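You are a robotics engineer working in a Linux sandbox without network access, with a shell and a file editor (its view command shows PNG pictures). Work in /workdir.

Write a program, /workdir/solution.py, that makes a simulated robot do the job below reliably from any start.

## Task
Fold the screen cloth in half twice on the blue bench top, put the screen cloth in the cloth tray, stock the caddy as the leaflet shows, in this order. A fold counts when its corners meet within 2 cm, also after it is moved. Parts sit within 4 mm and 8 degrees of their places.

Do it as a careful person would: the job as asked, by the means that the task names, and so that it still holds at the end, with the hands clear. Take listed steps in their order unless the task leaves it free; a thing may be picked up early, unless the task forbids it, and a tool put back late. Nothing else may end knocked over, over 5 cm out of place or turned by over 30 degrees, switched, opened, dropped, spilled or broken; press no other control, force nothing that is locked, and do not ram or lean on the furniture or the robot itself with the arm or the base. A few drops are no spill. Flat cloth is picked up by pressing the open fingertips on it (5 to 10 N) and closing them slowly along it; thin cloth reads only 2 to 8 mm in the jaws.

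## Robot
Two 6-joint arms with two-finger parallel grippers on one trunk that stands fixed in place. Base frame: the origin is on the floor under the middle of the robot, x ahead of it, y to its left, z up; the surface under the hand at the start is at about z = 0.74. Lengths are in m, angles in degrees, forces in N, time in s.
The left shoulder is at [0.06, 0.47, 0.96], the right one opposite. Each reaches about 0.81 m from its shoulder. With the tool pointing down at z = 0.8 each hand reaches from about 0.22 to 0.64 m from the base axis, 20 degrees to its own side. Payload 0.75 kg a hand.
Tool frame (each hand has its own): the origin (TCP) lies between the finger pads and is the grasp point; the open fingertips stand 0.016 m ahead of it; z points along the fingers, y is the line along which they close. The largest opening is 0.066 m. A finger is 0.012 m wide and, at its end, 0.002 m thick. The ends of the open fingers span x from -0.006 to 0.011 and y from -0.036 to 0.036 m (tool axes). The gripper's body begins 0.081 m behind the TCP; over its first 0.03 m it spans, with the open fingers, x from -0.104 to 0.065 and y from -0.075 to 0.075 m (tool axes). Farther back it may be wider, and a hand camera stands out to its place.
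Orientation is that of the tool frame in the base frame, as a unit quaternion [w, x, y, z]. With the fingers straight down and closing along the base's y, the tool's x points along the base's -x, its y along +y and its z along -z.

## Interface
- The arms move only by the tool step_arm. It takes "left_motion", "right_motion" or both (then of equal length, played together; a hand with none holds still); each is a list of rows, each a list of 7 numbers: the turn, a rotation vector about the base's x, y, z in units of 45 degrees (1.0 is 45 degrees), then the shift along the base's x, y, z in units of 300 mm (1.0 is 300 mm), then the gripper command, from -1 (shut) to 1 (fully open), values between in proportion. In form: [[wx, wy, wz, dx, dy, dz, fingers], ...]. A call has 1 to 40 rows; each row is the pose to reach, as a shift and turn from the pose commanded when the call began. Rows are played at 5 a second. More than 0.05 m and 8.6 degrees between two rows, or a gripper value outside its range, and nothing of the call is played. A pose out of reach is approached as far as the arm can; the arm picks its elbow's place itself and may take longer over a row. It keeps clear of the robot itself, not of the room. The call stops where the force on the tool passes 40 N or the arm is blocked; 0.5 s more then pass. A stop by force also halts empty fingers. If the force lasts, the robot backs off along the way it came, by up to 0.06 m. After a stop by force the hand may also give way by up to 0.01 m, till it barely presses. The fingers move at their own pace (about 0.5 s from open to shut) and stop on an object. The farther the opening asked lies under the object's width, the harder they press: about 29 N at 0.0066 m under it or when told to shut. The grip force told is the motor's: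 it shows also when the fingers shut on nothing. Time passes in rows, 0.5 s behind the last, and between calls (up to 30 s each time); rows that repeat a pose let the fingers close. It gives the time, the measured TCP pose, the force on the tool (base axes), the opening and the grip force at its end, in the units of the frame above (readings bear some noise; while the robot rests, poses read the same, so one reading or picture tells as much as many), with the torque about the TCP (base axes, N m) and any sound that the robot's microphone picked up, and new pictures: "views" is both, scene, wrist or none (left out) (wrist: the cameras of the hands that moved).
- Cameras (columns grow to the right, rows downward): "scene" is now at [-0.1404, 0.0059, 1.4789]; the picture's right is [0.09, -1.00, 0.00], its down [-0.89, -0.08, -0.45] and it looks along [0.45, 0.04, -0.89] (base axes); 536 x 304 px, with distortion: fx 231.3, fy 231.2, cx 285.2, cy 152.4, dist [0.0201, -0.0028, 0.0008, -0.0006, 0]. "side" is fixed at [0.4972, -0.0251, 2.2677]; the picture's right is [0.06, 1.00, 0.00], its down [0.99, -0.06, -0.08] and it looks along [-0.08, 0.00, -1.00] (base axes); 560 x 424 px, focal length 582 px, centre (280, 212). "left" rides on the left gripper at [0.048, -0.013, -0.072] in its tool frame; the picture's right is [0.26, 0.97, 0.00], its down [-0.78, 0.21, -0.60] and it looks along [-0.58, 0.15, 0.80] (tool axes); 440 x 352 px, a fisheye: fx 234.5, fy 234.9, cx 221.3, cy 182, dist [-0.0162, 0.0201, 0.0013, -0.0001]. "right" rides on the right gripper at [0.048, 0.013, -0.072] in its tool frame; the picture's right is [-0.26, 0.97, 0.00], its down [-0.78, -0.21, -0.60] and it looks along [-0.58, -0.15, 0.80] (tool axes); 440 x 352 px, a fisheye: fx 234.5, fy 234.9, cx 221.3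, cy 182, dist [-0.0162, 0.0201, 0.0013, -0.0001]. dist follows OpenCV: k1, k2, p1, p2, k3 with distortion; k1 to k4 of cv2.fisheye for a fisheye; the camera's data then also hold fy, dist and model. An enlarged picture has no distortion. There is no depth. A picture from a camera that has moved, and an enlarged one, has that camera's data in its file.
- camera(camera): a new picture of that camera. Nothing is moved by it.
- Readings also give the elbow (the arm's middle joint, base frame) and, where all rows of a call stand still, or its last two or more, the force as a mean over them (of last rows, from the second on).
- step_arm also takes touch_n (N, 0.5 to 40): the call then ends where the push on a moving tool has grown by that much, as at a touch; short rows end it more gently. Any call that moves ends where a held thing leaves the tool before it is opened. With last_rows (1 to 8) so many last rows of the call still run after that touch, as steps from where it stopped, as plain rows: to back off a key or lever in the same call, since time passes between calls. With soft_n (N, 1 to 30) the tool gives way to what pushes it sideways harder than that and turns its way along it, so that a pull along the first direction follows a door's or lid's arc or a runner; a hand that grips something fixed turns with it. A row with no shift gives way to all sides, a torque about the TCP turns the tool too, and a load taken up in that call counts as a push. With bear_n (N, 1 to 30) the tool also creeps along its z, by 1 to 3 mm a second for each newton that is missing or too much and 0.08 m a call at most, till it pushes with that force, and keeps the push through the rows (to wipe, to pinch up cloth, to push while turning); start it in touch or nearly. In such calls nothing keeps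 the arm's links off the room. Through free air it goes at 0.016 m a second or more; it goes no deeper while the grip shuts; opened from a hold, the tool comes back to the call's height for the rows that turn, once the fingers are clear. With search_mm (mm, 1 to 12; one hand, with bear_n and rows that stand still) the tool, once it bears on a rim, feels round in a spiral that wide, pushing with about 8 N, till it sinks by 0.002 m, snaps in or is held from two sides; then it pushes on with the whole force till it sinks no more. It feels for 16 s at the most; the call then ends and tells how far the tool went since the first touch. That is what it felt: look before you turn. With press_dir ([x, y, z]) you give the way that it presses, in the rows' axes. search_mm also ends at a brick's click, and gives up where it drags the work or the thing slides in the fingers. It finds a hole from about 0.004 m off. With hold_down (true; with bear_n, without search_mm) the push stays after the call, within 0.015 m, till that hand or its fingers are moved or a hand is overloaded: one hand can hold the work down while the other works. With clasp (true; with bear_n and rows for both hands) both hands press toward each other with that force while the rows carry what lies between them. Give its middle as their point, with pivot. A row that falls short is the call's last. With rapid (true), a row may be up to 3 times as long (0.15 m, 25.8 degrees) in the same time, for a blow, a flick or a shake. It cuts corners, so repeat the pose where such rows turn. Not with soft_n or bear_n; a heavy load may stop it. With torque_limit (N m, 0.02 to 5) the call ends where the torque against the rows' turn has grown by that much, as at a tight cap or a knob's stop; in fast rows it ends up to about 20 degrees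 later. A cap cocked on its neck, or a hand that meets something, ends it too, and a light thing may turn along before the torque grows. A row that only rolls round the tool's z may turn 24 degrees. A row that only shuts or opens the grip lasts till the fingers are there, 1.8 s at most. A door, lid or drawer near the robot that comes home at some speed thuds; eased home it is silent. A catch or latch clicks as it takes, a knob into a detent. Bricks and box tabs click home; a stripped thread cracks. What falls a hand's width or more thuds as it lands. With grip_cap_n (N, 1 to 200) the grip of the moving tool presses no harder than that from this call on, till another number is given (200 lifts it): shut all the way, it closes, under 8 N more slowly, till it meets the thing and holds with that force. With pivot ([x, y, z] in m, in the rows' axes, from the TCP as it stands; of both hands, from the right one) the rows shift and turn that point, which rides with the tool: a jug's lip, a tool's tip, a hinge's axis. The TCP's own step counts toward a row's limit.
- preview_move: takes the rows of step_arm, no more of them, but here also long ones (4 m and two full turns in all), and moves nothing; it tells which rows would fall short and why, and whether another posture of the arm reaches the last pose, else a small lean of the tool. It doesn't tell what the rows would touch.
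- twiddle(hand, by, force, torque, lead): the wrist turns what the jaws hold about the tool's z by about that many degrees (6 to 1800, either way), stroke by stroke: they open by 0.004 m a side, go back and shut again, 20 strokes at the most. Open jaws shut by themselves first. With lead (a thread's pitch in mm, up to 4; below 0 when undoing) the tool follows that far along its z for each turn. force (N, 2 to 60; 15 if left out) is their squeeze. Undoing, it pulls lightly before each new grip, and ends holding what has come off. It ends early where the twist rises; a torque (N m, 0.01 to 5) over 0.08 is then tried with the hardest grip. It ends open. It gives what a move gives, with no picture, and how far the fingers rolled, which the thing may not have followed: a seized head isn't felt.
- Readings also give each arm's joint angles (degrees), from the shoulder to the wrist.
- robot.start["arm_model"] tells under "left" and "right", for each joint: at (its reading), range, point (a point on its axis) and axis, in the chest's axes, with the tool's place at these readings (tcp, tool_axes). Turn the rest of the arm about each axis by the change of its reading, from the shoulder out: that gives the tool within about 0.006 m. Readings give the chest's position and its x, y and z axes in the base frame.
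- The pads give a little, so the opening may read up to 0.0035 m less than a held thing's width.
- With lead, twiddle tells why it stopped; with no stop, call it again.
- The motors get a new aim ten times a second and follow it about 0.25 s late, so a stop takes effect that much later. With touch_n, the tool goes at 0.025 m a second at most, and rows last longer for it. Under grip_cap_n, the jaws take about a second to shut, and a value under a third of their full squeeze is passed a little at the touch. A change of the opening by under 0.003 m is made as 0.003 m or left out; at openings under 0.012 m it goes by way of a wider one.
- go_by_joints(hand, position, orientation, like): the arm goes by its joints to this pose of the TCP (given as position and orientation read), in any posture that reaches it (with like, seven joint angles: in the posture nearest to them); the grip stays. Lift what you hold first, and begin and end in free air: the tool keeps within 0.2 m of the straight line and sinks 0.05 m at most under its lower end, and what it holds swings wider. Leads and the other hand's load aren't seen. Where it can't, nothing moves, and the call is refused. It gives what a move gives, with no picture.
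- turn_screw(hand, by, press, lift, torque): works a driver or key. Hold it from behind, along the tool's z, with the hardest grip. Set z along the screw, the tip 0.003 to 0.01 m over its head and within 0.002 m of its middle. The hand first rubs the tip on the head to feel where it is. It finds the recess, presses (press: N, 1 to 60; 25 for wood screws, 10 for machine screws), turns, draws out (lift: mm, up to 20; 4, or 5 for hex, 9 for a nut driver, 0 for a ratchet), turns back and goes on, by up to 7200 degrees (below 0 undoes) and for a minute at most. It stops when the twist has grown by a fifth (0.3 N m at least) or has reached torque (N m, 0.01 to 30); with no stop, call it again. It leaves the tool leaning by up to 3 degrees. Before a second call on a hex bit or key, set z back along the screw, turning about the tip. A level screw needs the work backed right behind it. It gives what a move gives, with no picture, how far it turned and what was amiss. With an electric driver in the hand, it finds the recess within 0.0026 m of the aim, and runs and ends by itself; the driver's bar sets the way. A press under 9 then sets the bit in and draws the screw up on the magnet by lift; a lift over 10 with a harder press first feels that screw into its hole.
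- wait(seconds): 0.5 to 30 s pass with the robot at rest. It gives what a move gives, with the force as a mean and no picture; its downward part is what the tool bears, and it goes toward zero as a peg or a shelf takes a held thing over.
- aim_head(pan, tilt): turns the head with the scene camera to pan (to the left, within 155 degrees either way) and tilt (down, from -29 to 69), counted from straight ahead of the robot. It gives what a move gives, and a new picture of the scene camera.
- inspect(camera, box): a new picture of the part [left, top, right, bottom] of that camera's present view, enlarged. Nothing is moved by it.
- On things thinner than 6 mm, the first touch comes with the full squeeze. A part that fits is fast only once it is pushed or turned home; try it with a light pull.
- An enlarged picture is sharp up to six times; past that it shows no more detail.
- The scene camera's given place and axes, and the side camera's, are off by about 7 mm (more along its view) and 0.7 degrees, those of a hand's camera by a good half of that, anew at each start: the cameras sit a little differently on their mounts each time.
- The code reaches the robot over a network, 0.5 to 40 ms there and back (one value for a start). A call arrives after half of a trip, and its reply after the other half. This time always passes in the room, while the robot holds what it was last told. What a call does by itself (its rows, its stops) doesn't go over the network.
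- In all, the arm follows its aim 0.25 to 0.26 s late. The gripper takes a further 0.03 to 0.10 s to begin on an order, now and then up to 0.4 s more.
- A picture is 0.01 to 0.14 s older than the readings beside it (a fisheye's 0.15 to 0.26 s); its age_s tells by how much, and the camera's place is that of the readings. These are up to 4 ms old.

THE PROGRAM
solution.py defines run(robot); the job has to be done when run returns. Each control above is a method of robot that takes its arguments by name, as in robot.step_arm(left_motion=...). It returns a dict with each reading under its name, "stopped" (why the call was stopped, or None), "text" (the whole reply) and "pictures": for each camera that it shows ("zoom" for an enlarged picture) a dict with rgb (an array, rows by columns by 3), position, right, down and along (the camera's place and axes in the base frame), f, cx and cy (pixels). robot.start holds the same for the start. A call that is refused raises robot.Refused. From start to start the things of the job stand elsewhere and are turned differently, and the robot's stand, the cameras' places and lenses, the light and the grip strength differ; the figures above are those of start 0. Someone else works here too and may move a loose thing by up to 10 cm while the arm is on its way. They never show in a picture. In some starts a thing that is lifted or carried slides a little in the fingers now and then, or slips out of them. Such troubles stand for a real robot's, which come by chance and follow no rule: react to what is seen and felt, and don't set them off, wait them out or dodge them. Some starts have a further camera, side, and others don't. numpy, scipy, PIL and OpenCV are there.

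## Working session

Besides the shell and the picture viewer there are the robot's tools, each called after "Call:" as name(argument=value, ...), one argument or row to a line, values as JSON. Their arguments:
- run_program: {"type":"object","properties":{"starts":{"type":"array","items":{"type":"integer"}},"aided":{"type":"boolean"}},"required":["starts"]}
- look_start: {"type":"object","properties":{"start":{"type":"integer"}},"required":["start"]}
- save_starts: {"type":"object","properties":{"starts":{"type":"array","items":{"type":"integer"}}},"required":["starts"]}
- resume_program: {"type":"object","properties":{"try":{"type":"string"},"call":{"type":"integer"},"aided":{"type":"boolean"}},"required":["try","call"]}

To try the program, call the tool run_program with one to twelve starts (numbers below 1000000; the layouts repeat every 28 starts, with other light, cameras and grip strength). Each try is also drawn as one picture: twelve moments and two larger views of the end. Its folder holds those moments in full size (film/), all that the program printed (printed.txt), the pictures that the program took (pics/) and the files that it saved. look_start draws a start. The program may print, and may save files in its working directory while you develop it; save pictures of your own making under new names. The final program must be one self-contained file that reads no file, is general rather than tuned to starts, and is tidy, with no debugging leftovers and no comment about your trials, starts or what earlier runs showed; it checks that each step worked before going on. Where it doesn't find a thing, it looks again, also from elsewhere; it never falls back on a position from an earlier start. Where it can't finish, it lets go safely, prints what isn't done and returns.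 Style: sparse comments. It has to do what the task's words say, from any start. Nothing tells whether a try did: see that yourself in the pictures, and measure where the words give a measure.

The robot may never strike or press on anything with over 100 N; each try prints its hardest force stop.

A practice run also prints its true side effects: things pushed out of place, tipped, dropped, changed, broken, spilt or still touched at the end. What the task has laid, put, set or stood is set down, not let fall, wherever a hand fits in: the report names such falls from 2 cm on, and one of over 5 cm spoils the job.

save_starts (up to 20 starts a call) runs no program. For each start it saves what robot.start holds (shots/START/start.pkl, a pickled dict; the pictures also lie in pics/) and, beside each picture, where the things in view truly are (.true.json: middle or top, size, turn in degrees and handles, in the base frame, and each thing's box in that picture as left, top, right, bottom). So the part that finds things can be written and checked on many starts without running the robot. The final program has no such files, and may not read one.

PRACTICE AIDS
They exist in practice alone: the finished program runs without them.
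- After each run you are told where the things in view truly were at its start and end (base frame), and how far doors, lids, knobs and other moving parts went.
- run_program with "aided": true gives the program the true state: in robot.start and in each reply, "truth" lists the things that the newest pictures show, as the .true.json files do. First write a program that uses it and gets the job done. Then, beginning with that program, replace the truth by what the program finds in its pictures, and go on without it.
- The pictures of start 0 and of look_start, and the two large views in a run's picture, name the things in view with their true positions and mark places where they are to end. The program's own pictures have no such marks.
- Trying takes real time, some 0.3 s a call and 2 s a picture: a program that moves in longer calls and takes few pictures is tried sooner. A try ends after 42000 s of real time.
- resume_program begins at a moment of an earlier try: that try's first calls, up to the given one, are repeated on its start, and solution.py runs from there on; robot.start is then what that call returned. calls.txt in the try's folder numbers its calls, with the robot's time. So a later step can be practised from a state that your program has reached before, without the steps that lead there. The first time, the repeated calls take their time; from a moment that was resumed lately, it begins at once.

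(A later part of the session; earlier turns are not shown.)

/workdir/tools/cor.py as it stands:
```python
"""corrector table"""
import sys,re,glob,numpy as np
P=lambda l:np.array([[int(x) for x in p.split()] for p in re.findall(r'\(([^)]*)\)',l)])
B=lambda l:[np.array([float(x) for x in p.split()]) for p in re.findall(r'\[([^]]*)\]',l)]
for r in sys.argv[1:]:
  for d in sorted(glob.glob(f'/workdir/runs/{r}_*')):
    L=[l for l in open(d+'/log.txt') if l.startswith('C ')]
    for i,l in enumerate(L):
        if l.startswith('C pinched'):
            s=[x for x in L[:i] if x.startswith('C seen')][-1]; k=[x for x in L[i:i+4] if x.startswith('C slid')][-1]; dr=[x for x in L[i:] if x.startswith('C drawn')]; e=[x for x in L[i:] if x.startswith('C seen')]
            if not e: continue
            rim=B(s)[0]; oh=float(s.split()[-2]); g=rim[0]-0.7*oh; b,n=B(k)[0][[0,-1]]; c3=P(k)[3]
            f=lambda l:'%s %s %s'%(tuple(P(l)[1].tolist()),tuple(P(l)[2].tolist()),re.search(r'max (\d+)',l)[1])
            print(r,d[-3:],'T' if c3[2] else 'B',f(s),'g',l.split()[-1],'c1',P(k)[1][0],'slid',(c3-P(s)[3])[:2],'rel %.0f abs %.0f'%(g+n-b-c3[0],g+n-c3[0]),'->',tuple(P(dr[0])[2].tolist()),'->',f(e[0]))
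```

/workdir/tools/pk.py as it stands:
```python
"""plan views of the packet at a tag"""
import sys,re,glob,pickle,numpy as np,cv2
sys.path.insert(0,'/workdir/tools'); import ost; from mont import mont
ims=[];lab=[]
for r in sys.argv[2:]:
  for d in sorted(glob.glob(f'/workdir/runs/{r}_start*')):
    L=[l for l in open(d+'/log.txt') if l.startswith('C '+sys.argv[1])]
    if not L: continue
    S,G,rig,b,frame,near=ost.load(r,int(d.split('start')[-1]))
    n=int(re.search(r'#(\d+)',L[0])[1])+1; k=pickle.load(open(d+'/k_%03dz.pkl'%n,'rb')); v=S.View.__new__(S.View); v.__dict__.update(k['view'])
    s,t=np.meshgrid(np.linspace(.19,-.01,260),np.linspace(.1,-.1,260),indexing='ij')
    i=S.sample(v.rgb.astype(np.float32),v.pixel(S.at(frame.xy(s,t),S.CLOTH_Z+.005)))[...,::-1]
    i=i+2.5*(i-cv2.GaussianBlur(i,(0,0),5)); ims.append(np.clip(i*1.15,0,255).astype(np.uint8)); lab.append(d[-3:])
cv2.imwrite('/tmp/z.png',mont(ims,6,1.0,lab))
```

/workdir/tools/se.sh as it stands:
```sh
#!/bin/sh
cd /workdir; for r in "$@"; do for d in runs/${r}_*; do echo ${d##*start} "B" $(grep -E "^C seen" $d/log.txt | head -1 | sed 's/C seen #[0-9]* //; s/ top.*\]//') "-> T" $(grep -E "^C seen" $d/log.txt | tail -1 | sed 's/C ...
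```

Call:
run_program(
  starts=[597,587,548,553,537,599,600,593,594,577,579,524],
  aided=true,
)

```text
start 597: the program ran to its end; ended at 237 s after 159 calls; force stops 0; side effects: none; picture: runs/311_start597/film.png
truly, at the start (base frame, m): screen cloth middle [0.484, 0.059, 0.741], its own corners [[0.342, 0.216, 0.741], [0.327, -0.082, 0.741], [0.625, -0.092, 0.742], [0.638, 0.196, 0.741]], 100% lying open; blue bench top top [0.585, 0.025, 0.74], turned -90.0 degrees; cloth tray inside top [0.435, 0.36, 0.744], turned -90.0 degrees; cleaning caddy middle [0.507, -0.409, 0.754], turned -89.0 degrees; solvent bottle middle [0.352, -0.357, 0.793], turned -1.0 degrees; screen spray middle [0.339, -0.222, 0.794], turned 50.0 degrees; finger cot tube middle [0.291, -0.343, 0.775], turned -10.0 degrees; air blower middle [0.602, -0.226, 0.794], turned 103.0 degrees; swab tube middle [0.274, -0.485, 0.783], turned -42.0 degrees; lens brush middle [0.284, -0.113, 0.78], turned 97.0 degrees; inspection torch middle [0.351, -0.512, 0.782], turned 6.0 degrees; sticker tub middle [0.36, -0.142, 0.769], turned -89.0 degrees; leaflet middle [0.771, -0.227, 0.873], turned -97.0 degrees; cloth tray middle [0.435, 0.36, 0.752], turned -90.0 degrees
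truly, at the end (base frame, m): screen cloth middle [0.434, 0.369, 0.748], its own corners [[0.503, 0.295, 0.747], [0.497, 0.291, 0.756], [0.499, 0.305, 0.76], [0.498, 0.298, 0.745]], 26% lying open; blue bench top top [0.585, 0.025, 0.74], turned -90.0 degrees; cloth tray inside top [0.435, 0.36, 0.744], turned -90.0 degrees; cleaning caddy middle [0.507, -0.409, 0.754], turned -89.0 degrees; solvent bottle middle [0.352, -0.357, 0.793], turned -1.0 degrees; screen spray middle [0.339, -0.222, 0.794], turned 50.0 degrees; finger cot tube middle [0.291, -0.343, 0.775], turned -10.0 degrees; air blower middle [0.602, -0.226, 0.794], turned 103.0 degrees; swab tube middle [0.274, -0.485, 0.783], turned -42.0 degrees; lens brush middle [0.284, -0.113, 0.78], turned 97.0 degrees; inspection torch middle [0.351, -0.512, 0.782], turned 6.0 degrees; sticker tub middle [0.36, -0.142, 0.769], turned -89.0 degrees; cloth tray middle [0.435, 0.36, 0.752], turned -90.0 degrees; red lead middle [0.392, -0.915, 0.742]
Stopped: end. Not done: x.

start 587: the program ran to its end; ended at 252 s after 169 calls; force stops 0; side effects: none; picture: runs/311_start587/film.png
truly, at the start (base frame, m): screen cloth middle [0.394, 0.067, 0.741], its own corners [[0.219, 0.186, 0.741], [0.274, -0.107, 0.741], [0.567, -0.047, 0.742], [0.512, 0.236, 0.741]], 100% lying open; blue bench top top [0.535, 0.025, 0.74], turned -90.0 degrees; cloth tray inside top [0.385, 0.36, 0.744], turned -90.0 degrees; cleaning caddy middle [0.486, -0.272, 0.754], turned -84.0 degrees; solvent bottle middle [0.353, -0.366, 0.793], turned -72.0 degrees; screen spray middle [0.224, -0.494, 0.794], turned -83.0 degrees; finger cot tube middle [0.303, -0.444, 0.775], turned 75.0 degrees;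 air blower middle [0.4, -0.517, 0.794], turned 96.0 degrees; swab tube middle [0.355, -0.255, 0.783], turned -151.0 degrees; lens brush middle [0.351, -0.315, 0.78], turned 90.0 degrees; inspection torch middle [0.328, -0.171, 0.782], turned 86.0 degrees; sticker tub middle [0.22, -0.246, 0.769], turned -54.0 degrees
truly, at the end (base frame, m): screen cloth middle [0.381, 0.379, 0.748], its own corners [[0.448, 0.305, 0.747], [0.444, 0.303, 0.756], [0.444, 0.306, 0.76], [0.444, 0.307, 0.745]], 26% lying open; blue bench top top [0.535, 0.025, 0.74], turned -90.0 degrees; cloth tray inside top [0.385, 0.36, 0.744], turned -90.0 degrees; cleaning caddy middle [0.486, -0.272, 0.754], turned -84.0 degrees; solvent bottle middle [0.353, -0.366, 0.793], turned -72.0 degrees; screen spray middle [0.224, -0.494, 0.794], turned -83.0 degrees; finger cot tube middle [0.303, -0.444, 0.775], turned 75.0 degrees; air blower middle [0.4, -0.517, 0.794], turned 96.0 degrees; swab tube middle [0.355, -0.255, 0.783], turned -151.0 degrees; lens brush middle [0.351, -0.315, 0.78], turned 90.0 degrees; inspection torch middle [0.328, -0.171, 0.782], turned 86.0 degrees; sticker tub middle [0.22, -0.246, 0.769], turned -54.0 degrees; cloth tray middle [0.385, 0.36, 0.752], turned -90.0 degrees; red lead middle [0.342, -0.915, 0.742]; red power plug middle [0.49, -0.88, 0.745], turned -90.0 degrees
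Stopped: end. Not done: x.

start 548: the program ran to its end; ended at 249 s after 170 calls; force stops 0; side effects: none; picture: runs/311_start548/film.png
truly, at the start (base frame, m): screen cloth middle [0.413, 0.089, 0.741], its own corners [[0.252, 0.225, 0.741], [0.276, -0.071, 0.741], [0.573, -0.042, 0.742], [0.548, 0.245, 0.741]], 100% lying open; blue bench top top [0.585, 0.075, 0.74], turned -90.0 degrees; cloth tray inside top [0.435, 0.41, 0.744], turned -90.0 degrees; cleaning caddy middle [0.533, -0.368, 0.754], turned 97.0 degrees; solvent bottle middle [0.293, -0.338, 0.793], turned -163.0 degrees; screen spray middle [0.26, -0.239, 0.794], turned -27.0 degrees; finger cot tube middle [0.279, -0.181, 0.775], turned -73.0 degrees; air blower middle [0.379, -0.098, 0.794], turned 19.0 degrees; swab tube middle [0.403, -0.449, 0.783], turned -125.0 degrees; lens brush middle [0.349, -0.46, 0.78], turned -29.0 degrees; inspection torch middle [0.447, -0.131, 0.782], turned 4.0 degrees; sticker tub middle [0.381, -0.336, 0.769], turned -53.0 degrees; leaflet middle [0.752, -0.184, 0.873], turned -83.0 degrees
truly, at the end (base frame, m): screen cloth middle [0.436, 0.427, 0.748], its own corners [[0.5, 0.351, 0.747], [0.497, 0.349, 0.756], [0.498, 0.357, 0.76], [0.498, 0.354, 0.745]], 26% lying open; blue bench top top [0.585, 0.075, 0.74], turned -90.0 degrees; cloth tray inside top [0.435, 0.41, 0.744], turned -90.0 degrees; cleaning caddy middle [0.533, -0.368, 0.754], turned 97.0 degrees; solvent bottle middle [0.293, -0.338, 0.793], turned -163.0 degrees; screen spray middle [0.26, -0.239, 0.794], turned -27.0 degrees; finger cot tube middle [0.279, -0.181, 0.775], turned -73.0 degrees; air blower middle [0.379, -0.098, 0.794],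 turned 19.0 degrees; swab tube middle [0.403, -0.449, 0.783], turned -125.0 degrees; lens brush middle [0.349, -0.46, 0.78], turned -29.0 degrees; inspection torch middle [0.447, -0.131, 0.782], turned 4.0 degrees; sticker tub middle [0.381, -0.336, 0.769], turned -53.0 degrees; cloth tray middle [0.435, 0.41, 0.752], turned -90.0 degrees; red lead middle [0.392, -0.865, 0.742]; red power plug middle [0.54, -0.83, 0.745], turned -90.0 degrees
Stopped: end. Not done: x.

start 553: the program ran to its end; ended at 336 s after 219 calls; force stops 0; side effects: none; picture: runs/311_start553/film.png
truly, at the start (base frame, m): screen cloth middle [0.412, 0.213, 0.741], its own corners [[0.248, 0.346, 0.741], [0.278, 0.05, 0.741], [0.575, 0.085, 0.742], [0.544, 0.372, 0.741]], 100% lying open; blue bench top top [0.535, 0.175, 0.74], turned -90.0 degrees; cloth tray inside top [0.385, 0.51, 0.744], turned -90.0 degrees; cleaning caddy middle [0.525, -0.125, 0.754], turned -81.0 degrees; solvent bottle middle [0.397, -0.008, 0.793], turned 28.0 degrees; screen spray middle [0.332, -0.146, 0.794], turned 57.0 degrees; finger cot tube middle [0.352, -0.213, 0.775], turned 65.0 degrees; air blower middle [0.218, -0.168, 0.794], turned -100.0 degrees; swab tube middle [0.283, -0.286, 0.783], turned 72.0 degrees; lens brush middle [0.307, -0.069, 0.78], turned -36.0 degrees; inspection torch middle [0.294, -0.206, 0.782], turned -155.0 degrees; sticker tub middle [0.247, -0.035, 0.769], turned 18.0 degrees; leaflet middle [0.728, -0.11, 0.873], turned -92.0 degrees
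truly, at the end (base frame, m): screen cloth middle [0.387, 0.525, 0.748], its own corners [[0.465, 0.458, 0.746], [0.456, 0.451, 0.758], [0.457, 0.465, 0.76], [0.455, 0.458, 0.745]], 27% lying open; blue bench top top [0.535, 0.175, 0.74], turned -90.0 degrees; cloth tray inside top [0.385, 0.51, 0.744], turned -90.0 degrees; cleaning caddy middle [0.525, -0.125, 0.754], turned -81.0 degrees; solvent bottle middle [0.406, -0.278, 0.793], turned 3.0 degrees; screen spray middle [0.332, -0.146, 0.794], turned 57.0 degrees; finger cot tube middle [0.352, -0.213, 0.775], turned 65.0 degrees; air blower middle [0.218, -0.168, 0.794], turned -100.0 degrees; swab tube middle [0.283, -0.286, 0.783], turned 72.0 degrees; lens brush middle [0.307, -0.069, 0.78], turned -36.0 degrees; inspection torch middle [0.294, -0.206, 0.782], turned -155.0 degrees; sticker tub middle [0.336, -0.354, 0.769], turned 24.0 degrees; cloth tray middle [0.385, 0.51, 0.752], turned -90.0 degrees; red lead middle [0.342, -0.765, 0.742]; red power plug middle [0.49, -0.73, 0.745], turned -90.0 degrees; red usb plug middle [0.488, -0.8, 0.744], turned -90.0 degrees
Stopped: end. Not done: x.

start 537: the program ran to its end; ended at 284 s after 181 calls; force stops 0; side effects: none; picture: runs/311_start537/film.png
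truly, at the start (base frame, m): screen cloth middle [0.521, -0.015, 0.741], its own corners [[0.369, 0.131, 0.741], [0.374, -0.166, 0.741], [0.672, -0.156, 0.742], [0.665, 0.132, 0.741]], 100% lying open; blue bench top top [0.635, -0.025, 0.74], turned -90.0 degrees; cloth tray inside top [0.485, 0.31, 0.744], turned -90.0 degrees; cleaning caddy middle [0.605, -0.385, 0.754], turned -91.0 degrees; solvent bottle middle [0.486, -0.205, 0.793], turned -89.0 degrees; screen spray middle [0.385, -0.201, 0.794], turned -32.0 degrees; finger cot tube middle [0.404, -0.441, 0.775], turned -43.0 degrees; air blower middle [0.486, -0.332, 0.794], turned 82.0 degrees; swab tube middle [0.344, -0.476, 0.783], turned 170.0 degrees; lens brush middle [0.526, -0.542, 0.78], turned -161.0 degrees; inspection torch middle [0.494, -0.4, 0.782], turned 153.0 degrees; sticker tub middle [0.381, -0.376, 0.769], turned -63.0 degrees; cloth tray middle [0.485, 0.31, 0.752], turned -90.0 degrees; leaflet middle [0.833, -0.283, 0.873], turned -96.0 degrees
truly, at the end (base frame, m): screen cloth middle [0.483, 0.333, 0.748], its own corners [[0.547, 0.257, 0.747], [0.543, 0.256, 0.757], [0.543, 0.259, 0.76], [0.545, 0.26, 0.745]], 26% lying open; blue bench top top [0.635, -0.025, 0.74], turned -90.0 degrees; cloth tray inside top [0.485, 0.31, 0.744], turned -90.0 degrees; cleaning caddy middle [0.605, -0.385, 0.754], turned -91.0 degrees; solvent bottle middle [0.399, -0.29, 0.793], turned -93.0 degrees; screen spray middle [0.385, -0.201, 0.794], turned -32.0 degrees; finger cot tube middle [0.404, -0.441, 0.775], turned -43.0 degrees; air blower middle [0.486, -0.332, 0.794], turned 82.0 degrees; swab tube middle [0.344, -0.476, 0.783], turned 170.0 degrees; lens brush middle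 [0.526, -0.542, 0.78], turned -161.0 degrees; inspection torch middle [0.494, -0.4, 0.782], turned 153.0 degrees; sticker tub middle [0.381, -0.376, 0.769], turned -63.0 degrees; cloth tray middle [0.485, 0.31, 0.752], turned -90.0 degrees
Stopped: end. Not done: x.

start 599: the program ran to its end; ended at 239 s after 157 calls; force stops 0; side effects: none; picture: runs/311_start599/film.png
truly, at the start (base frame, m): screen cloth middle [0.395, 0.195, 0.741], its own corners [[0.235, 0.333, 0.741], [0.256, 0.036, 0.741], [0.554, 0.062, 0.742], [0.531, 0.35, 0.741]], 100% lying open; blue bench top top [0.535, 0.175, 0.74], turned -90.0 degrees; cloth tray inside top [0.385, 0.51, 0.744], turned -90.0 degrees; cleaning caddy middle [0.422, -0.049, 0.754], turned -177.0 degrees; solvent bottle middle [0.464, -0.297, 0.793], turned -41.0 degrees; screen spray middle [0.249, -0.109, 0.794], turned -102.0 degrees; finger cot tube middle [0.285, -0.393, 0.775], turned -169.0 degrees; air blower middle [0.25, -0.183, 0.794], turned -151.0 degrees; swab tube middle [0.261, -0.28, 0.783], turned -174.0 degrees; lens brush middle [0.224, -0.006, 0.78], turned 94.0 degrees; inspection torch middle [0.389, -0.315, 0.782], turned -103.0 degrees; sticker tub middle [0.361, -0.199, 0.769], turned 160.0 degrees; leaflet middle [0.702, -0.072, 0.873], turned -94.0 degrees; cloth tray middle [0.385, 0.51, 0.752], turned -90.0 degrees
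truly, at the end (base frame, m): screen cloth middle [0.384, 0.519, 0.748], its own corners [[0.457, 0.45, 0.746], [0.453, 0.445, 0.757], [0.457, 0.46, 0.76], [0.45, 0.451, 0.745]], 27% lying open; blue bench top top [0.535, 0.175, 0.74], turned -90.0 degrees; cloth tray inside top [0.385, 0.51, 0.744], turned -90.0 degrees; cleaning caddy middle [0.422, -0.049, 0.754], turned -177.0 degrees; solvent bottle middle [0.464, -0.297, 0.793], turned -41.0 degrees; screen spray middle [0.249, -0.109, 0.794], turned -102.0 degrees; finger cot tube middle [0.285, -0.393, 0.775], turned -169.0 degrees; air blower middle [0.25, -0.183, 0.794], turned -151.0 degrees; swab tube middle [0.261, -0.28, 0.783], turned -174.0 degrees; lens brush middle [0.224, -0.006, 0.78], turned 94.0 degrees; inspection torch middle [0.389, -0.315, 0.782], turned -103.0 degrees; sticker tub middle [0.361, -0.199, 0.769], turned 160.0 degrees; cloth tray middle [0.385, 0.51, 0.752], turned -90.0 degrees; red lead middle [0.342, -0.765, 0.742]; red power plug middle [0.49, -0.73, 0.745], turned -90.0 degrees; red usb plug middle [0.488, -0.8, 0.744], turned -90.0 degrees
Stopped: end. Not done: x.

start 600: the program ran to its end; ended at 229 s after 147 calls; force stops 0; side effects: none; picture: runs/311_start600/film.png
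truly, at the start (base frame, m): screen cloth middle [0.349, 0.152, 0.741], its own corners [[0.192, 0.293, 0.741], [0.207, -0.004, 0.741], [0.505, 0.016, 0.742], [0.488, 0.304, 0.741]], 100% lying open; blue bench top top [0.535, 0.125, 0.74], turned -90.0 degrees; cloth tray inside top [0.385, 0.46, 0.744], turned -90.0 degrees; cleaning caddy middle [0.508, -0.132, 0.754], turned -95.0 degrees; solvent bottle middle [0.233, -0.319, 0.793], turned -108.0 degrees; screen spray middle [0.429, -0.371, 0.794], turned -19.0 degrees; finger cot tube middle [0.327, -0.307, 0.775], turned -68.0 degrees; air blower middle [0.236, -0.238, 0.794], turned 32.0 degrees; swab tube middle [0.372, -0.219, 0.783], turned -176.0 degrees; lens brush middle [0.336, -0.16, 0.78], turned -105.0 degrees; inspection torch middle [0.222, -0.15, 0.782], turned -155.0 degrees; sticker tub middle [0.344, -0.044, 0.769], turned -70.0 degrees
truly, at the end (base frame, m): screen cloth middle [0.489, 0.12, 0.745], its own corners [[0.548, 0.199, 0.743], [0.553, 0.193, 0.759], [0.541, 0.186, 0.762], [0.547, 0.192, 0.741]], 26% lying open; blue bench top top [0.535, 0.125, 0.74], turned -90.0 degrees; cloth tray inside top [0.385, 0.46, 0.744], turned -90.0 degrees; cleaning caddy middle [0.508, -0.132, 0.754], turned -95.0 degrees; solvent bottle middle [0.233, -0.319, 0.793], turned -108.0 degrees; screen spray middle [0.429, -0.371, 0.794], turned -19.0 degrees; finger cot tube middle [0.327, -0.307, 0.775], turned -68.0 degrees; air blower middle [0.236, -0.238, 0.794], turned 32.0 degrees; swab tube middle [0.372, -0.219, 0.783], turned -176.0 degrees; lens brush middle [0.336, -0.16, 0.78], turned -105.0 degrees; inspection torch middle [0.222, -0.15, 0.782], turned -155.0 degrees; sticker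 tub middle [0.344, -0.044, 0.769], turned -70.0 degrees; cloth tray middle [0.385, 0.46, 0.752], turned -90.0 degrees; red lead middle [0.342, -0.815, 0.742]; red power plug middle [0.49, -0.78, 0.745], turned -90.0 degrees; red usb plug middle [0.488, -0.85, 0.744], turned -90.0 degrees
Stopped: end. Not done: x.

start 593: the program ran to its end; ended at 275 s after 176 calls; force stops 0; side effects: none; picture: runs/311_start593/film.png
truly, at the start (base frame, m): screen cloth middle [0.521, -0.015, 0.741], its own corners [[0.369, 0.131, 0.741], [0.374, -0.166, 0.741], [0.672, -0.156, 0.742], [0.665, 0.132, 0.741]], 100% lying open; blue bench top top [0.635, -0.025, 0.74], turned -90.0 degrees; cloth tray inside top [0.485, 0.31, 0.744], turned -90.0 degrees; cleaning caddy middle [0.605, -0.385, 0.754], turned -91.0 degrees; solvent bottle middle [0.486, -0.205, 0.793], turned -89.0 degrees; screen spray middle [0.385, -0.201, 0.794], turned -32.0 degrees; finger cot tube middle [0.404, -0.441, 0.775], turned -43.0 degrees; air blower middle [0.486, -0.332, 0.794], turned 82.0 degrees; swab tube middle [0.344, -0.476, 0.783], turned 170.0 degrees; lens brush middle [0.526, -0.542, 0.78], turned -161.0 degrees; inspection torch middle [0.494, -0.4, 0.782], turned 153.0 degrees; sticker tub middle [0.381, -0.376, 0.769], turned -63.0 degrees; cloth tray middle [0.485, 0.31, 0.752], turned -90.0 degrees
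truly, at the end (base frame, m): screen cloth middle [0.476, 0.329, 0.748], its own corners [[0.537, 0.25, 0.746], [0.527, 0.245, 0.758], [0.527, 0.251, 0.761], [0.532, 0.252, 0.745]], 26% lying open; blue bench top top [0.635, -0.025, 0.74], turned -90.0 degrees; cloth tray inside top [0.485, 0.31, 0.744], turned -90.0 degrees; cleaning caddy middle [0.605, -0.385, 0.754], turned -91.0 degrees; solvent bottle middle [0.399, -0.286, 0.793], turned -92.0 degrees; screen spray middle [0.385, -0.201, 0.794], turned -32.0 degrees; finger cot tube middle [0.404, -0.441, 0.775], turned -43.0 degrees; air blower middle [0.486, -0.332, 0.794], turned 82.0 degrees; swab tube middle [0.344, -0.476, 0.783], turned 170.0 degrees; lens brush middle [0.526, -0.542, 0.78], turned -161.0 degrees; inspection torch middle [0.494, -0.4, 0.782], turned 153.0 degrees; sticker tub middle [0.381, -0.376, 0.769], turned -63.0 degrees; cloth tray middle [0.485, 0.31, 0.752], turned -90.0 degrees
Stopped: end. Not done: x.

start 594: the program ran to its end; ended at 269 s after 174 calls; force stops 0; side effects: none; picture: runs/311_start594/film.png
truly, at the start (base frame, m): screen cloth middle [0.444, 0.119, 0.741], its own corners [[0.29, 0.264, 0.741], [0.299, -0.034, 0.741], [0.597, -0.02, 0.742], [0.587, 0.268, 0.741]], 100% lying open; blue bench top top [0.585, 0.075, 0.74], turned -90.0 degrees; cloth tray inside top [0.435, 0.41, 0.744], turned -90.0 degrees; cleaning caddy middle [0.524, -0.254, 0.754], turned -99.0 degrees; solvent bottle middle [0.371, -0.22, 0.793], turned -8.0 degrees; screen spray middle [0.424, -0.088, 0.794], turned -69.0 degrees; finger cot tube middle [0.331, -0.1, 0.775], turned 79.0 degrees; air blower middle [0.31, -0.399, 0.794],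 turned 13.0 degrees; swab tube middle [0.398, -0.156, 0.783], turned -130.0 degrees; lens brush middle [0.26, -0.294, 0.78], turned 160.0 degrees; inspection torch middle [0.283, -0.069, 0.782], turned -93.0 degrees; sticker tub middle [0.288, -0.167, 0.769], turned 164.0 degrees; cloth tray middle [0.435, 0.41, 0.752], turned -90.0 degrees
truly, at the end (base frame, m): screen cloth middle [0.425, 0.432, 0.748], its own corners [[0.49, 0.356, 0.746], [0.48, 0.349, 0.758], [0.482, 0.357, 0.76], [0.484, 0.359, 0.745]], 27% lying open; blue bench top top [0.585, 0.075, 0.74], turned -90.0 degrees; cloth tray inside top [0.435, 0.41, 0.744], turned -90.0 degrees; cleaning caddy middle [0.524, -0.254, 0.754], turned -99.0 degrees; solvent bottle middle [0.371, -0.22, 0.793], turned -8.0 degrees; screen spray middle [0.361, -0.319, 0.794], turned -89.0 degrees; finger cot tube middle [0.331, -0.1, 0.775], turned 79.0 degrees; air blower middle [0.31, -0.399, 0.794], turned 13.0 degrees; swab tube middle [0.398, -0.156, 0.783], turned -130.0 degrees; lens brush middle [0.26, -0.294, 0.78], turned 160.0 degrees; inspection torch middle [0.283, -0.069, 0.782], turned -93.0 degrees; sticker tub middle [0.288, -0.167, 0.769], turned 164.0 degrees; cloth tray middle [0.435, 0.41, 0.752], turned -90.0 degrees; red lead middle [0.392, -0.865, 0.742]; red power plug middle [0.54, -0.83, 0.745], turned -90.0 degrees
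Stopped: end. Not done: x.

start 577: the program ran to its end; ended at 250 s after 160 calls; force stops 0; side effects: none; picture: runs/311_start577/film.png
truly, at the start (base frame, m): screen cloth middle [0.397, 0.068, 0.741], its own corners [[0.251, 0.221, 0.741], [0.243, -0.077, 0.741], [0.542, -0.08, 0.742], [0.548, 0.209, 0.741]], 100% lying open; blue bench top top [0.535, 0.025, 0.74], turned -90.0 degrees; cloth tray inside top [0.385, 0.36, 0.744], turned -90.0 degrees; cleaning caddy middle [0.518, -0.411, 0.754], turned -89.0 degrees; solvent bottle middle [0.387, -0.519, 0.793], turned 156.0 degrees; screen spray middle [0.293, -0.296, 0.794], turned 68.0 degrees; finger cot tube middle [0.39, -0.396, 0.775], turned -9.0 degrees; air blower middle [0.233, -0.199, 0.794], turned 111.0 degrees; swab tube middle [0.442, -0.143, 0.783], turned 63.0 degrees; lens brush middle [0.293, -0.406, 0.78], turned -78.0 degrees; inspection torch middle [0.352, -0.225, 0.782], turned -46.0 degrees; sticker tub middle [0.233, -0.339, 0.769], turned -1.0 degrees; cloth tray middle [0.385, 0.36, 0.752], turned -90.0 degrees
truly, at the end (base frame, m): screen cloth middle [0.377, 0.388, 0.748], its own corners [[0.44, 0.311, 0.747], [0.435, 0.308, 0.756], [0.436, 0.314, 0.76], [0.438, 0.312, 0.745]], 26% lying open; blue bench top top [0.535, 0.025, 0.74], turned -90.0 degrees; cloth tray inside top [0.385, 0.36, 0.744], turned -90.0 degrees; cleaning caddy middle [0.518, -0.411, 0.754], turned -89.0 degrees; solvent bottle middle [0.387, -0.519, 0.793], turned 156.0 degrees; screen spray middle [0.293, -0.296, 0.794], turned 68.0 degrees; finger cot tube middle [0.39, -0.396, 0.775], turned -9.0 degrees; air blower middle [0.233, -0.199, 0.794], turned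 111.0 degrees; swab tube middle [0.442, -0.143, 0.783], turned 63.0 degrees; lens brush middle [0.293, -0.406, 0.78], turned -78.0 degrees; inspection torch middle [0.352, -0.225, 0.782], turned -46.0 degrees; sticker tub middle [0.233, -0.339, 0.769], turned -1.0 degrees; cloth tray middle [0.385, 0.36, 0.752], turned -90.0 degrees; red lead middle [0.342, -0.915, 0.742]; red power plug middle [0.49, -0.88, 0.745], turned -90.0 degrees
Stopped: end. Not done: x.

start 579: the program ran to its end; ended at 237 s after 154 calls; force stops 0; side effects: none; picture: runs/311_start579/film.png
truly, at the start (base frame, m): screen cloth middle [0.407, 0.12, 0.741], its own corners [[0.243, 0.253, 0.741], [0.273, -0.043, 0.741], [0.57, -0.008, 0.742], [0.538, 0.279, 0.741]], 100% lying open; blue bench top top [0.585, 0.075, 0.74], turned -90.0 degrees; cloth tray inside top [0.435, 0.41, 0.744], turned -90.0 degrees; cleaning caddy middle [0.554, -0.308, 0.754], turned -65.0 degrees; solvent bottle middle [0.398, -0.307, 0.793], turned 50.0 degrees; screen spray middle [0.264, -0.337, 0.794], turned -171.0 degrees; finger cot tube middle [0.329, -0.387, 0.775], turned 166.0 degrees; air blower middle [0.294, -0.264, 0.794], turned 148.0 degrees; swab tube middle [0.291, -0.1, 0.783], turned -156.0 degrees; lens brush middle [0.447, -0.135, 0.78], turned -152.0 degrees; inspection torch middle [0.369, -0.442, 0.782], turned 43.0 degrees; sticker tub middle [0.385, -0.114, 0.769], turned -142.0 degrees; leaflet middle [0.774, -0.225, 0.873], turned -90.0 degrees
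truly, at the end (base frame, m): screen cloth middle [0.437, 0.421, 0.748], its own corners [[0.512, 0.352, 0.747], [0.505, 0.35, 0.758], [0.505, 0.362, 0.761], [0.509, 0.355, 0.745]], 26% lying open; blue bench top top [0.585, 0.075, 0.74], turned -90.0 degrees; cloth tray inside top [0.435, 0.41, 0.744], turned -90.0 degrees; cleaning caddy middle [0.554, -0.308, 0.754], turned -65.0 degrees; solvent bottle middle [0.398, -0.307, 0.793], turned 50.0 degrees; screen spray middle [0.264, -0.337, 0.794], turned -171.0 degrees; finger cot tube middle [0.329, -0.387, 0.775], turned 166.0 degrees; air blower middle [0.294, -0.264, 0.794], turned 148.0 degrees; swab tube middle [0.291, -0.1, 0.783], turned -156.0 degrees; lens brush middle [0.447, -0.135, 0.78], turned -152.0 degrees; inspection torch middle [0.369, -0.442, 0.782], turned 43.0 degrees; sticker tub middle [0.385, -0.114, 0.769], turned -142.0 degrees; cloth tray middle [0.435, 0.41, 0.752], turned -90.0 degrees; red lead middle [0.392, -0.865, 0.742]; red power plug middle [0.54, -0.83, 0.745], turned -90.0 degrees
Stopped: end. Not done: x.

start 524: the program ran to its end; ended at 273 s after 186 calls; force stops 0; side effects: none; picture: runs/311_start524/film.png
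truly, at the start (base frame, m): screen cloth middle [0.37, 0.07, 0.741], its own corners [[0.224, 0.223, 0.741], [0.217, -0.075, 0.741], [0.515, -0.077, 0.742], [0.52, 0.211, 0.741]], 100% lying open; blue bench top top [0.535, 0.025, 0.74], turned -90.0 degrees; cloth tray inside top [0.385, 0.36, 0.744], turned -90.0 degrees; cleaning caddy middle [0.467, -0.262, 0.754], turned 93.0 degrees; solvent bottle middle [0.257, -0.424, 0.793], turned 174.0 degrees; screen spray middle [0.313, -0.15, 0.794], turned 85.0 degrees; finger cot tube middle [0.232, -0.357, 0.775], turned 167.0 degrees; air blower middle [0.338, -0.209, 0.794], turned -83.0 degrees; swab tube middle [0.231, -0.295, 0.783], turned 140.0 degrees; lens brush middle [0.286, -0.298, 0.78], turned 160.0 degrees; inspection torch middle [0.346, -0.378, 0.782], turned -127.0 degrees; sticker tub middle [0.342, -0.321, 0.769], turned -13.0 degrees; leaflet middle [0.695, -0.257, 0.873], turned -85.0 degrees
truly, at the end (base frame, m): screen cloth middle [0.387, 0.373, 0.748], its own corners [[0.455, 0.302, 0.747], [0.45, 0.298, 0.753], [0.454, 0.309, 0.76], [0.451, 0.305, 0.745]], 27% lying open; blue bench top top [0.535, 0.025, 0.74], turned -90.0 degrees; cloth tray inside top [0.385, 0.36, 0.744], turned -90.0 degrees; cleaning caddy middle [0.467, -0.262, 0.754], turned 93.0 degrees; solvent bottle middle [0.257, -0.424, 0.793], turned 174.0 degrees; screen spray middle [0.313, -0.15, 0.794], turned 85.0 degrees; finger cot tube middle [0.232, -0.357, 0.775], turned 167.0 degrees; air blower middle [0.338, -0.209, 0.794], turned -83.0 degrees; swab tube middle [0.231, -0.295, 0.783], turned 140.0 degrees; lens brush middle [0.286, -0.298, 0.78], turned 160.0 degrees; inspection torch middle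 [0.346, -0.378, 0.782], turned -127.0 degrees; sticker tub middle [0.342, -0.321, 0.769], turned -13.0 degrees; cloth tray middle [0.385, 0.36, 0.752], turned -90.0 degrees; red lead middle [0.342, -0.915, 0.742]; red power plug middle [0.49, -0.88, 0.745], turned -90.0 degrees
Stopped: end. Not done: x.
```

```bash
cd /workdir; python3 tools/rel.py 311 20; tools/se.sh 311; python3 tools/cor.py 311; python3 tools/pk.py f2 311
```

```text
3.6 311_553 hold -32 -18 held (-31   2 13) (-31  -1  9) f2 (  5  -1 19) ( -5  -1 20) tap ( 11   0 13) ( -1   0 15) c1-h 43 c2-h 31 slid 0
3.8 311_548 hold -32 -19 held (-27  -5 16) (-27  -6 11) f2 (  5  -4 18) ( -3  -5 21) tap ( 11  -4 12) (  4  -5 17) c1-h 43 c2-h 36 slid 0
4.0 311_579 hold -32 -21 held (-27  -3 14) (-27  -7 10) f2 (  3  -6 21) ( -1 -10 22) tap ( 10  -5 14) (  6  -9 16) c1-h 42 c2-h 38 slid 0
4.3 311_587 hold -32 -20 held (-30   4 15) (-30  -1  9) f2 (  8   3 15) (  4   1 18) tap (  9   4 14) (  5   1 17) c1-h 41 c2-h 37 slid 1
4.3 311_594 hold -31 -21 held (-28   3 12) (-28  -2  9) f2 (  3   1 21) ( -1  -3 21) tap ( 10   2 14) (  4  -2 16) c1-h 41 c2-h 35 slid 0
4.6 311_593 hold -30 -19 held (-26   2 14) (-26  -4 11) f2 ( 12  -1 16) (  9  -5 18) tap ( 13  -1 15) ( 10  -5 18) c1-h 42 c2-h 40 slid 0
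4.7 311_599 hold -33 -21 held (-34   1 17) (-34  -1 10) f2 (  4   3 17) ( -5   3 18) tap (  8   4 13) ( -3   4 16) c1-h 41 c2-h 30 slid 1
4.8 311_597 hold -30 -22 held (-27   3 14) (-27  -3  9) f2 (  8   1 17) (  2  -4 20) tap (  9   2 15) (  4  -2 17) c1-h 39 c2-h 34 slid 0
5.3 311_537 hold -31 -16 held (-29   2 15) (-28  -1 10) f2 (  4  -2 18) ( -1  -5 21) tap (  7  -1 14) (  3  -3 17) c1-h 38 c2-h 34 slid 0
6.1 311_577 hold -32 -21 held (-30  -4 16) (-29  -4 10) f2 (  9  -3 14) (  5  -6 18) tap ( 12  -3 11) (  6  -5 16) c1-h 44 c2-h 38 slid 0
7.8 311_524 hold -33 -19 held (-32   0 24) (-31  -1  7) f2 (  8   0 13) ( -1  -1 18) tap (  9   1  9) (  1  -1 16) c1-h 42 c2-h 34 slid -1
11 0
524 B (4 7 1) (9 1 9) (1 -1 15) max 16 1.5 8.3 -> T (3 4 2) (7 -1 8) (-4 3 15) max 16 0.9 10.7 D1
537 B (3 4 2) (9 -2 12) (5 -3 15) max 16 3.5 7.3 -> T (3 2 2) (4 -2 12) (1 -2 15) max 15 2.1 4.0 D0
548 B (5 3 2) (13 -3 11) (7 -4 15) max 17 4.5 4.7 -> T (3 2 2) (5 -1 11) (-3 -0 15) max 15 2.7 5.1 D0
553 B (1 11 0) (11 0 13) (-1 -0 15) max 20 8.5 9.1 -> T (0 10 1) (7 1 13) (-7 2 15) max 18 5.1 10.9 D0
577 B (3 3 2) (12 -3 10) (7 -5 15) max 17 5.3 6.1 -> T (1 2 2) (4 -3 11) (-2 -2 15) max 15 3.2 4.8 D0
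579 B (3 3 1) (12 -5 13) (8 -9 15) max 19 4.5 8.9 -> T (3 3 2) (5 -4 13) (-7 -4 16) max 19 2.7 9.8 D0
587 B (3 6 2) (11 3 11) (7 0 15) max 17 6.8 4.1 -> T (2 4 2) (4 0 11) (1 0 15) max 15 4.1 2.1 D0
593 B (3 6 1) (14 -0 12) (11 -4 15) max 19 9.3 10.4 -> T (2 5 1) (7 -5 13) (1 -5 16) max 18 5.6 6.8 D0
594 B (2 10 0) (11 2 13) (4 -2 15) max 19 4.5 8.2 -> T (3 6 1) (10 -4 13) (2 -2 15) max 17 2.7 9.0 D0
597 B (4 7 2) (13 1 11) (7 -3 15) max 17 5.3 7.9 -> T (3 5 2) (7 -1 11) (-7 1 15) max 17 3.2 11.1 D0
599 B (-1 9 1) (8 4 12) (-4 5 15) max 16 7.8 6.6 -> T (1 7 1) (6 3 12) (-9 7 15) max 19 4.7 12.0 D0
600 B -> T D0 FAILED #142 the cloth clings to the right hand
311 524 T (6, -1, 9) (-14, 6, 15) 22 g 2.3 c1 7 slid [-6  2] rel 7 abs 4 -> (-9, 2, 19) -> (7, -1, 8) (-4, 3, 15) 16
```

View /tmp/z.png

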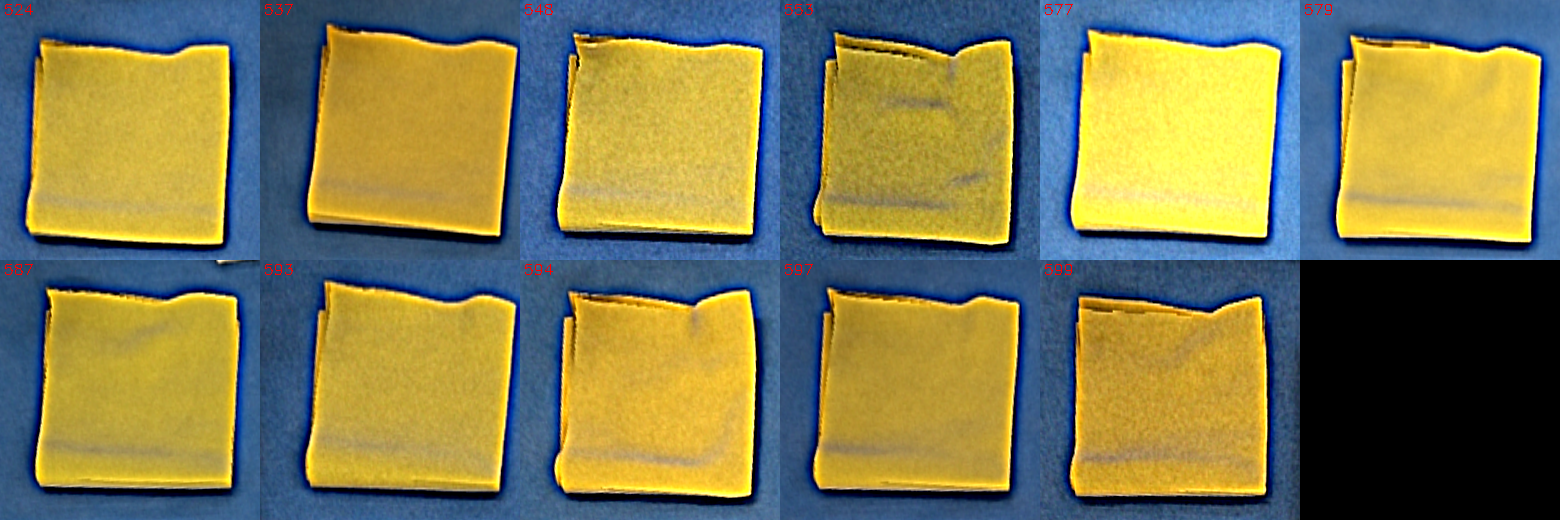

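```bash
cd /workdir && grep -n "cling" runs/311_start*/log.txt | head -60; ls runs/311_start600; grep -n "def clings" -A32 src/f_cloth.py; grep -n "def free_right_hand" -A45 src/f_cloth.py
```

```text
runs/311_start524/log.txt:20:N cling #85 0.0 0.0
runs/311_start537/log.txt:25:N cling #104 0.0 0.0
runs/311_start548/log.txt:20:N cling #87 0.1 0.0
runs/311_start553/log.txt:40:N cling #151 0.2 0.0
runs/311_start577/log.txt:18:N cling #85 0.1 0.0
runs/311_start579/log.txt:18:N cling #84 0.0 0.0
runs/311_start587/log.txt:19:N cling #87 0.0 0.0
runs/311_start593/log.txt:26:N cling #104 0.1 0.0
runs/311_start594/log.txt:26:N cling #104 0.0 0.0
runs/311_start597/log.txt:18:N cling #87 0.0 0.0
runs/311_start599/log.txt:20:N cling #87 0.0 0.0
runs/311_start600/log.txt:19:N cling #85 0.7 0.0
runs/311_start600/log.txt:20:N cling #95 0.6 0.0
runs/311_start600/log.txt:21:N cling #105 0.7 0.0
runs/311_start600/log.txt:22:N cling #115 0.7 0.0
runs/311_start600/log.txt:23:N cling #125 0.7 0.0
runs/311_start600/log.txt:24:N cling #135 0.8 0.0
runs/311_start600/log.txt:25:FAILED #142 the cloth clings to the right hand
calls.txt
film
film.png
k_004z.pkl
k_006r.pkl
k_008r.pkl
k_010r.pkl
k_012r.pkl
k_014z.pkl
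k_016z.pkl
k_018l.pkl
k_020l.pkl
k_022l.pkl
k_024l.pkl
k_026z.pkl
k_027z.pkl
k_029z.pkl
k_031r.pkl
k_034z.pkl
k_036z.pkl
k_037l.pkl
k_038r.pkl
k_040z.pkl
k_052z.pkl
k_057z.pkl
k_058z.pkl
k_061l.pkl
k_066l.pkl
k_068z.pkl
k_074l.pkl
k_075z.pkl
k_077l.pkl
k_078z.pkl
k_081z.pkl
k_085r.pkl
k_089r.pkl
k_092r.pkl
k_095r.pkl
k_099r.pkl
k_102r.pkl
k_105r.pkl
k_109r.pkl
k_112r.pkl
k_115r.pkl
k_119r.pkl
k_122r.pkl
k_125r.pkl
k_129r.pkl
k_132r.pkl
k_135r.pkl
k_139r.pkl
k_142r.pkl
k_147z.pkl
log.txt
pics
printed.txt
s_004z.png
s_006r.png
s_008r.png
s_010r.png
s_012r.png
s_014z.png
s_016z.png
s_018l.png
s_020l.png
s_022l.png
s_024l.png
s_026z.png
s_027z.png
s_029z.png
s_031r.png
s_034z.png
s_036z.png
s_037l.png
s_038r.png
s_040z.png
s_052z.png
s_057z.png
s_058z.png
s_061l.png
s_066l.png
s_068z.png
s_074l.png
s_075z.png
s_077l.png
s_078z.png
s_081z.png
s_085r.png
s_089r.png
s_092r.png
s_095r.png
s_099r.png
s_102r.png
s_105r.png
s_109r.png
s_112r.png
s_115r.png
s_119r.png
s_122r.png
s_125r.png
s_129r.png
s_132r.png
s_135r.png
s_139r.png
s_142r.png
s_147z.png
solution.py
state_strip.pkl
344:def clings(view):
345-    """Whether a hand camera shows cloth right beside one of the open pads."""
346-    (p, R), cloth = view.tool, yellow(view.rgb).astype(np.float32)
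347-    beside = block([PAD_X, view.gap / 2 - 0.005, 0.002], [PAD_X, view.gap / 2 - 0.002, 0.01], 0.001)
348-    note("cling", *[float(sample(cloth, view.pixel(p + beside * [1, side, 1] @ R.T)).mean()) for side in (-1, 1)])
349-    return any(sample(cloth, view.pixel(p + beside * [1, side, 1] @ R.T)).mean() > 0.5 for side in (-1, 1))
350-
351-
352-def free_right_hand(rig, frame):
353-    """Opens it and draws it off the cloth. Cloth that clings to a pad lets go after a light squeeze while it is slack."""
354-    s, t = frame.local(tip_of(rig.pose("right")))
355-    rig.move({"right": closed_corner(rig, frame, s, t, 0.028)}, {"right": 0.01}, pace=0.006, grip_cap_n=200)
356-    for force in (3, 3, 10, 3, 200, 3):
357-        go(rig, {"right": closed_corner(rig, frame, s, t - 0.012, 0.038)}, {"right": 0.05}, pace=0.006)
358-        go(rig, {"right": closed_corner(rig, frame, s + 0.012, t - 0.012, 0.065)}, pace=0.012, rest=2)
359-        if not clings(rig.wrist("right")):
360-            return
361-        go(rig, {"right": closed_corner(rig, frame, s + 0.008, t - 0.004, 0.048)}, {"right": 0.024}, pace=0.006)
362-        for squeeze in (200, force):
363-            rig.grip({"right": 0.004 * (squeeze != force)}, rest=2, grip_cap_n=squeeze)
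364-            rig.grip({"right": 0.03}, rest=2, grip_cap_n=200)
365-            note("look", "right")
366-    raise Failed("the cloth clings to the right hand")
367-
368-
369-def let_flap_go(rig, frame):
370-    """The right hand lets go while the left still holds; then the left unrolls the hem."""
371-    free_right_hand(rig, frame)
372-    s, t = frame.local(tip_of(rig.pose("left")))
373-    for ahead, z, pace in ((0.015, 0.012, 0.004), (SWEEP, 0.012, 0.006), (SWEEP + 0.004, 0.055, 0.015)):
374-        rig.move({"left": open_corner(rig, frame, s + ahead, t, z)}, {"left": 0.03}, pace=pace, grip_cap_n=200)
375-    go(rig, {"right": [rig.pose("right") + [*-0.02 * frame.v, 0.07, 0, 0, 0], PARK["right"]]})
376-
352:def free_right_hand(rig, frame):
353-    """Opens it and draws it off the cloth. Cloth that clings to a pad lets go after a light squeeze while it is slack."""
354-    s, t = frame.local(tip_of(rig.pose("right")))
355-    rig.move({"right": closed_corner(rig, frame, s, t, 0.028)}, {"right": 0.01}, pace=0.006, grip_cap_n=200)
356-    for force in (3, 3, 10, 3, 200, 3):
357-        go(rig, {"right": closed_corner(rig, frame, s, t - 0.012, 0.038)}, {"right": 0.05}, pace=0.006)
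358-        go(rig, {"right": closed_corner(rig, frame, s + 0.012, t - 0.012, 0.065)}, pace=0.012, rest=2)
359-        if not clings(rig.wrist("right")):
360-            return
361-        go(rig, {"right": closed_corner(rig, frame, s + 0.008, t - 0.004, 0.048)}, {"right": 0.024}, pace=0.006)
362-        for squeeze in (200, force):
363-            rig.grip({"right": 0.004 * (squeeze != force)}, rest=2, grip_cap_n=squeeze)
364-            rig.grip({"right": 0.03}, rest=2, grip_cap_n=200)
365-            note("look", "right")
366-    raise Failed("the cloth clings to the right hand")
367-
368-
369-def let_flap_go(rig, frame):
370-    """The right hand lets go while the left still holds; then the left unrolls the hem."""
371-    free_right_hand(rig, frame)
372-    s, t = frame.local(tip_of(rig.pose("left")))
373-    for ahead, z, pace in ((0.015, 0.012, 0.004), (SWEEP, 0.012, 0.006), (SWEEP + 0.004, 0.055, 0.015)):
374-        rig.move({"left": open_corner(rig, frame, s + ahead, t, z)}, {"left": 0.03}, pace=pace, grip_cap_n=200)
375-    go(rig, {"right": [rig.pose("right") + [*-0.02 * frame.v, 0.07, 0, 0, 0], PARK["right"]]})
376-
377-
378-def fold_strip(rig, frame):
379-    """Takes the strip's near end by both corners and lays it on the far end; gives the packet's open corner."""
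380-    rim = rim_in(rig.zoom(around(frame.origin, 0.2)), frame)
381-    near, far = (corner_near(rim, [way * HALF, 0.07], way * U) for way in (-1, 1))
382-    note("cloth", frame, "f1", near, far, [edge_near(rim, [s, -0.075], -V, 0.03) for s in (-0.05, 0.11)])
383-    if near is None or far is None:
384-        raise Failed("the folded strip is not to be seen")
385-    note("save", "strip", None, frame, near)
386-    near, holds = raise_end(rig, frame, near)
387-    length, aside = far[0] - holds[1, 0], far[1] - near[1]
388-    together(rig, [at_corners(rig, frame, holds + [length - s, aside * share], z)
389-                   for s, z, share in ((0.19, 0.078, 0.3), (0.153, 0.088, 0.6), (0.115, 0.072, 0.9))], pace=0.012, rest=2)
390-    seen = corner_near(rim_in(rig.wrist("left"), frame), far, U)
391-    note("cloth", frame, "far", far, seen)
392-    if seen is not None:
393-        far = seen - [0, max(0, seen[1] - far[1] - 0.003) / 2]
394-    hem = 0.0315 if rig.gap("left") > 0.0035 else 0.036
395-    # The right hand stays behind, or its stiff hem would push the flap too far.
396-    ends = np.c_[far[0] - hem - np.array([0, 0.028]), holds[:, 1] + far[1] - near[1] - 0.002]
397-    together(rig, [at_corners(rig, frame, ends - s * U, z) for s, z in ((0.046, 0.062), (0.018, 0.034), (0.003, 0.015))], pace=0.012)
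```

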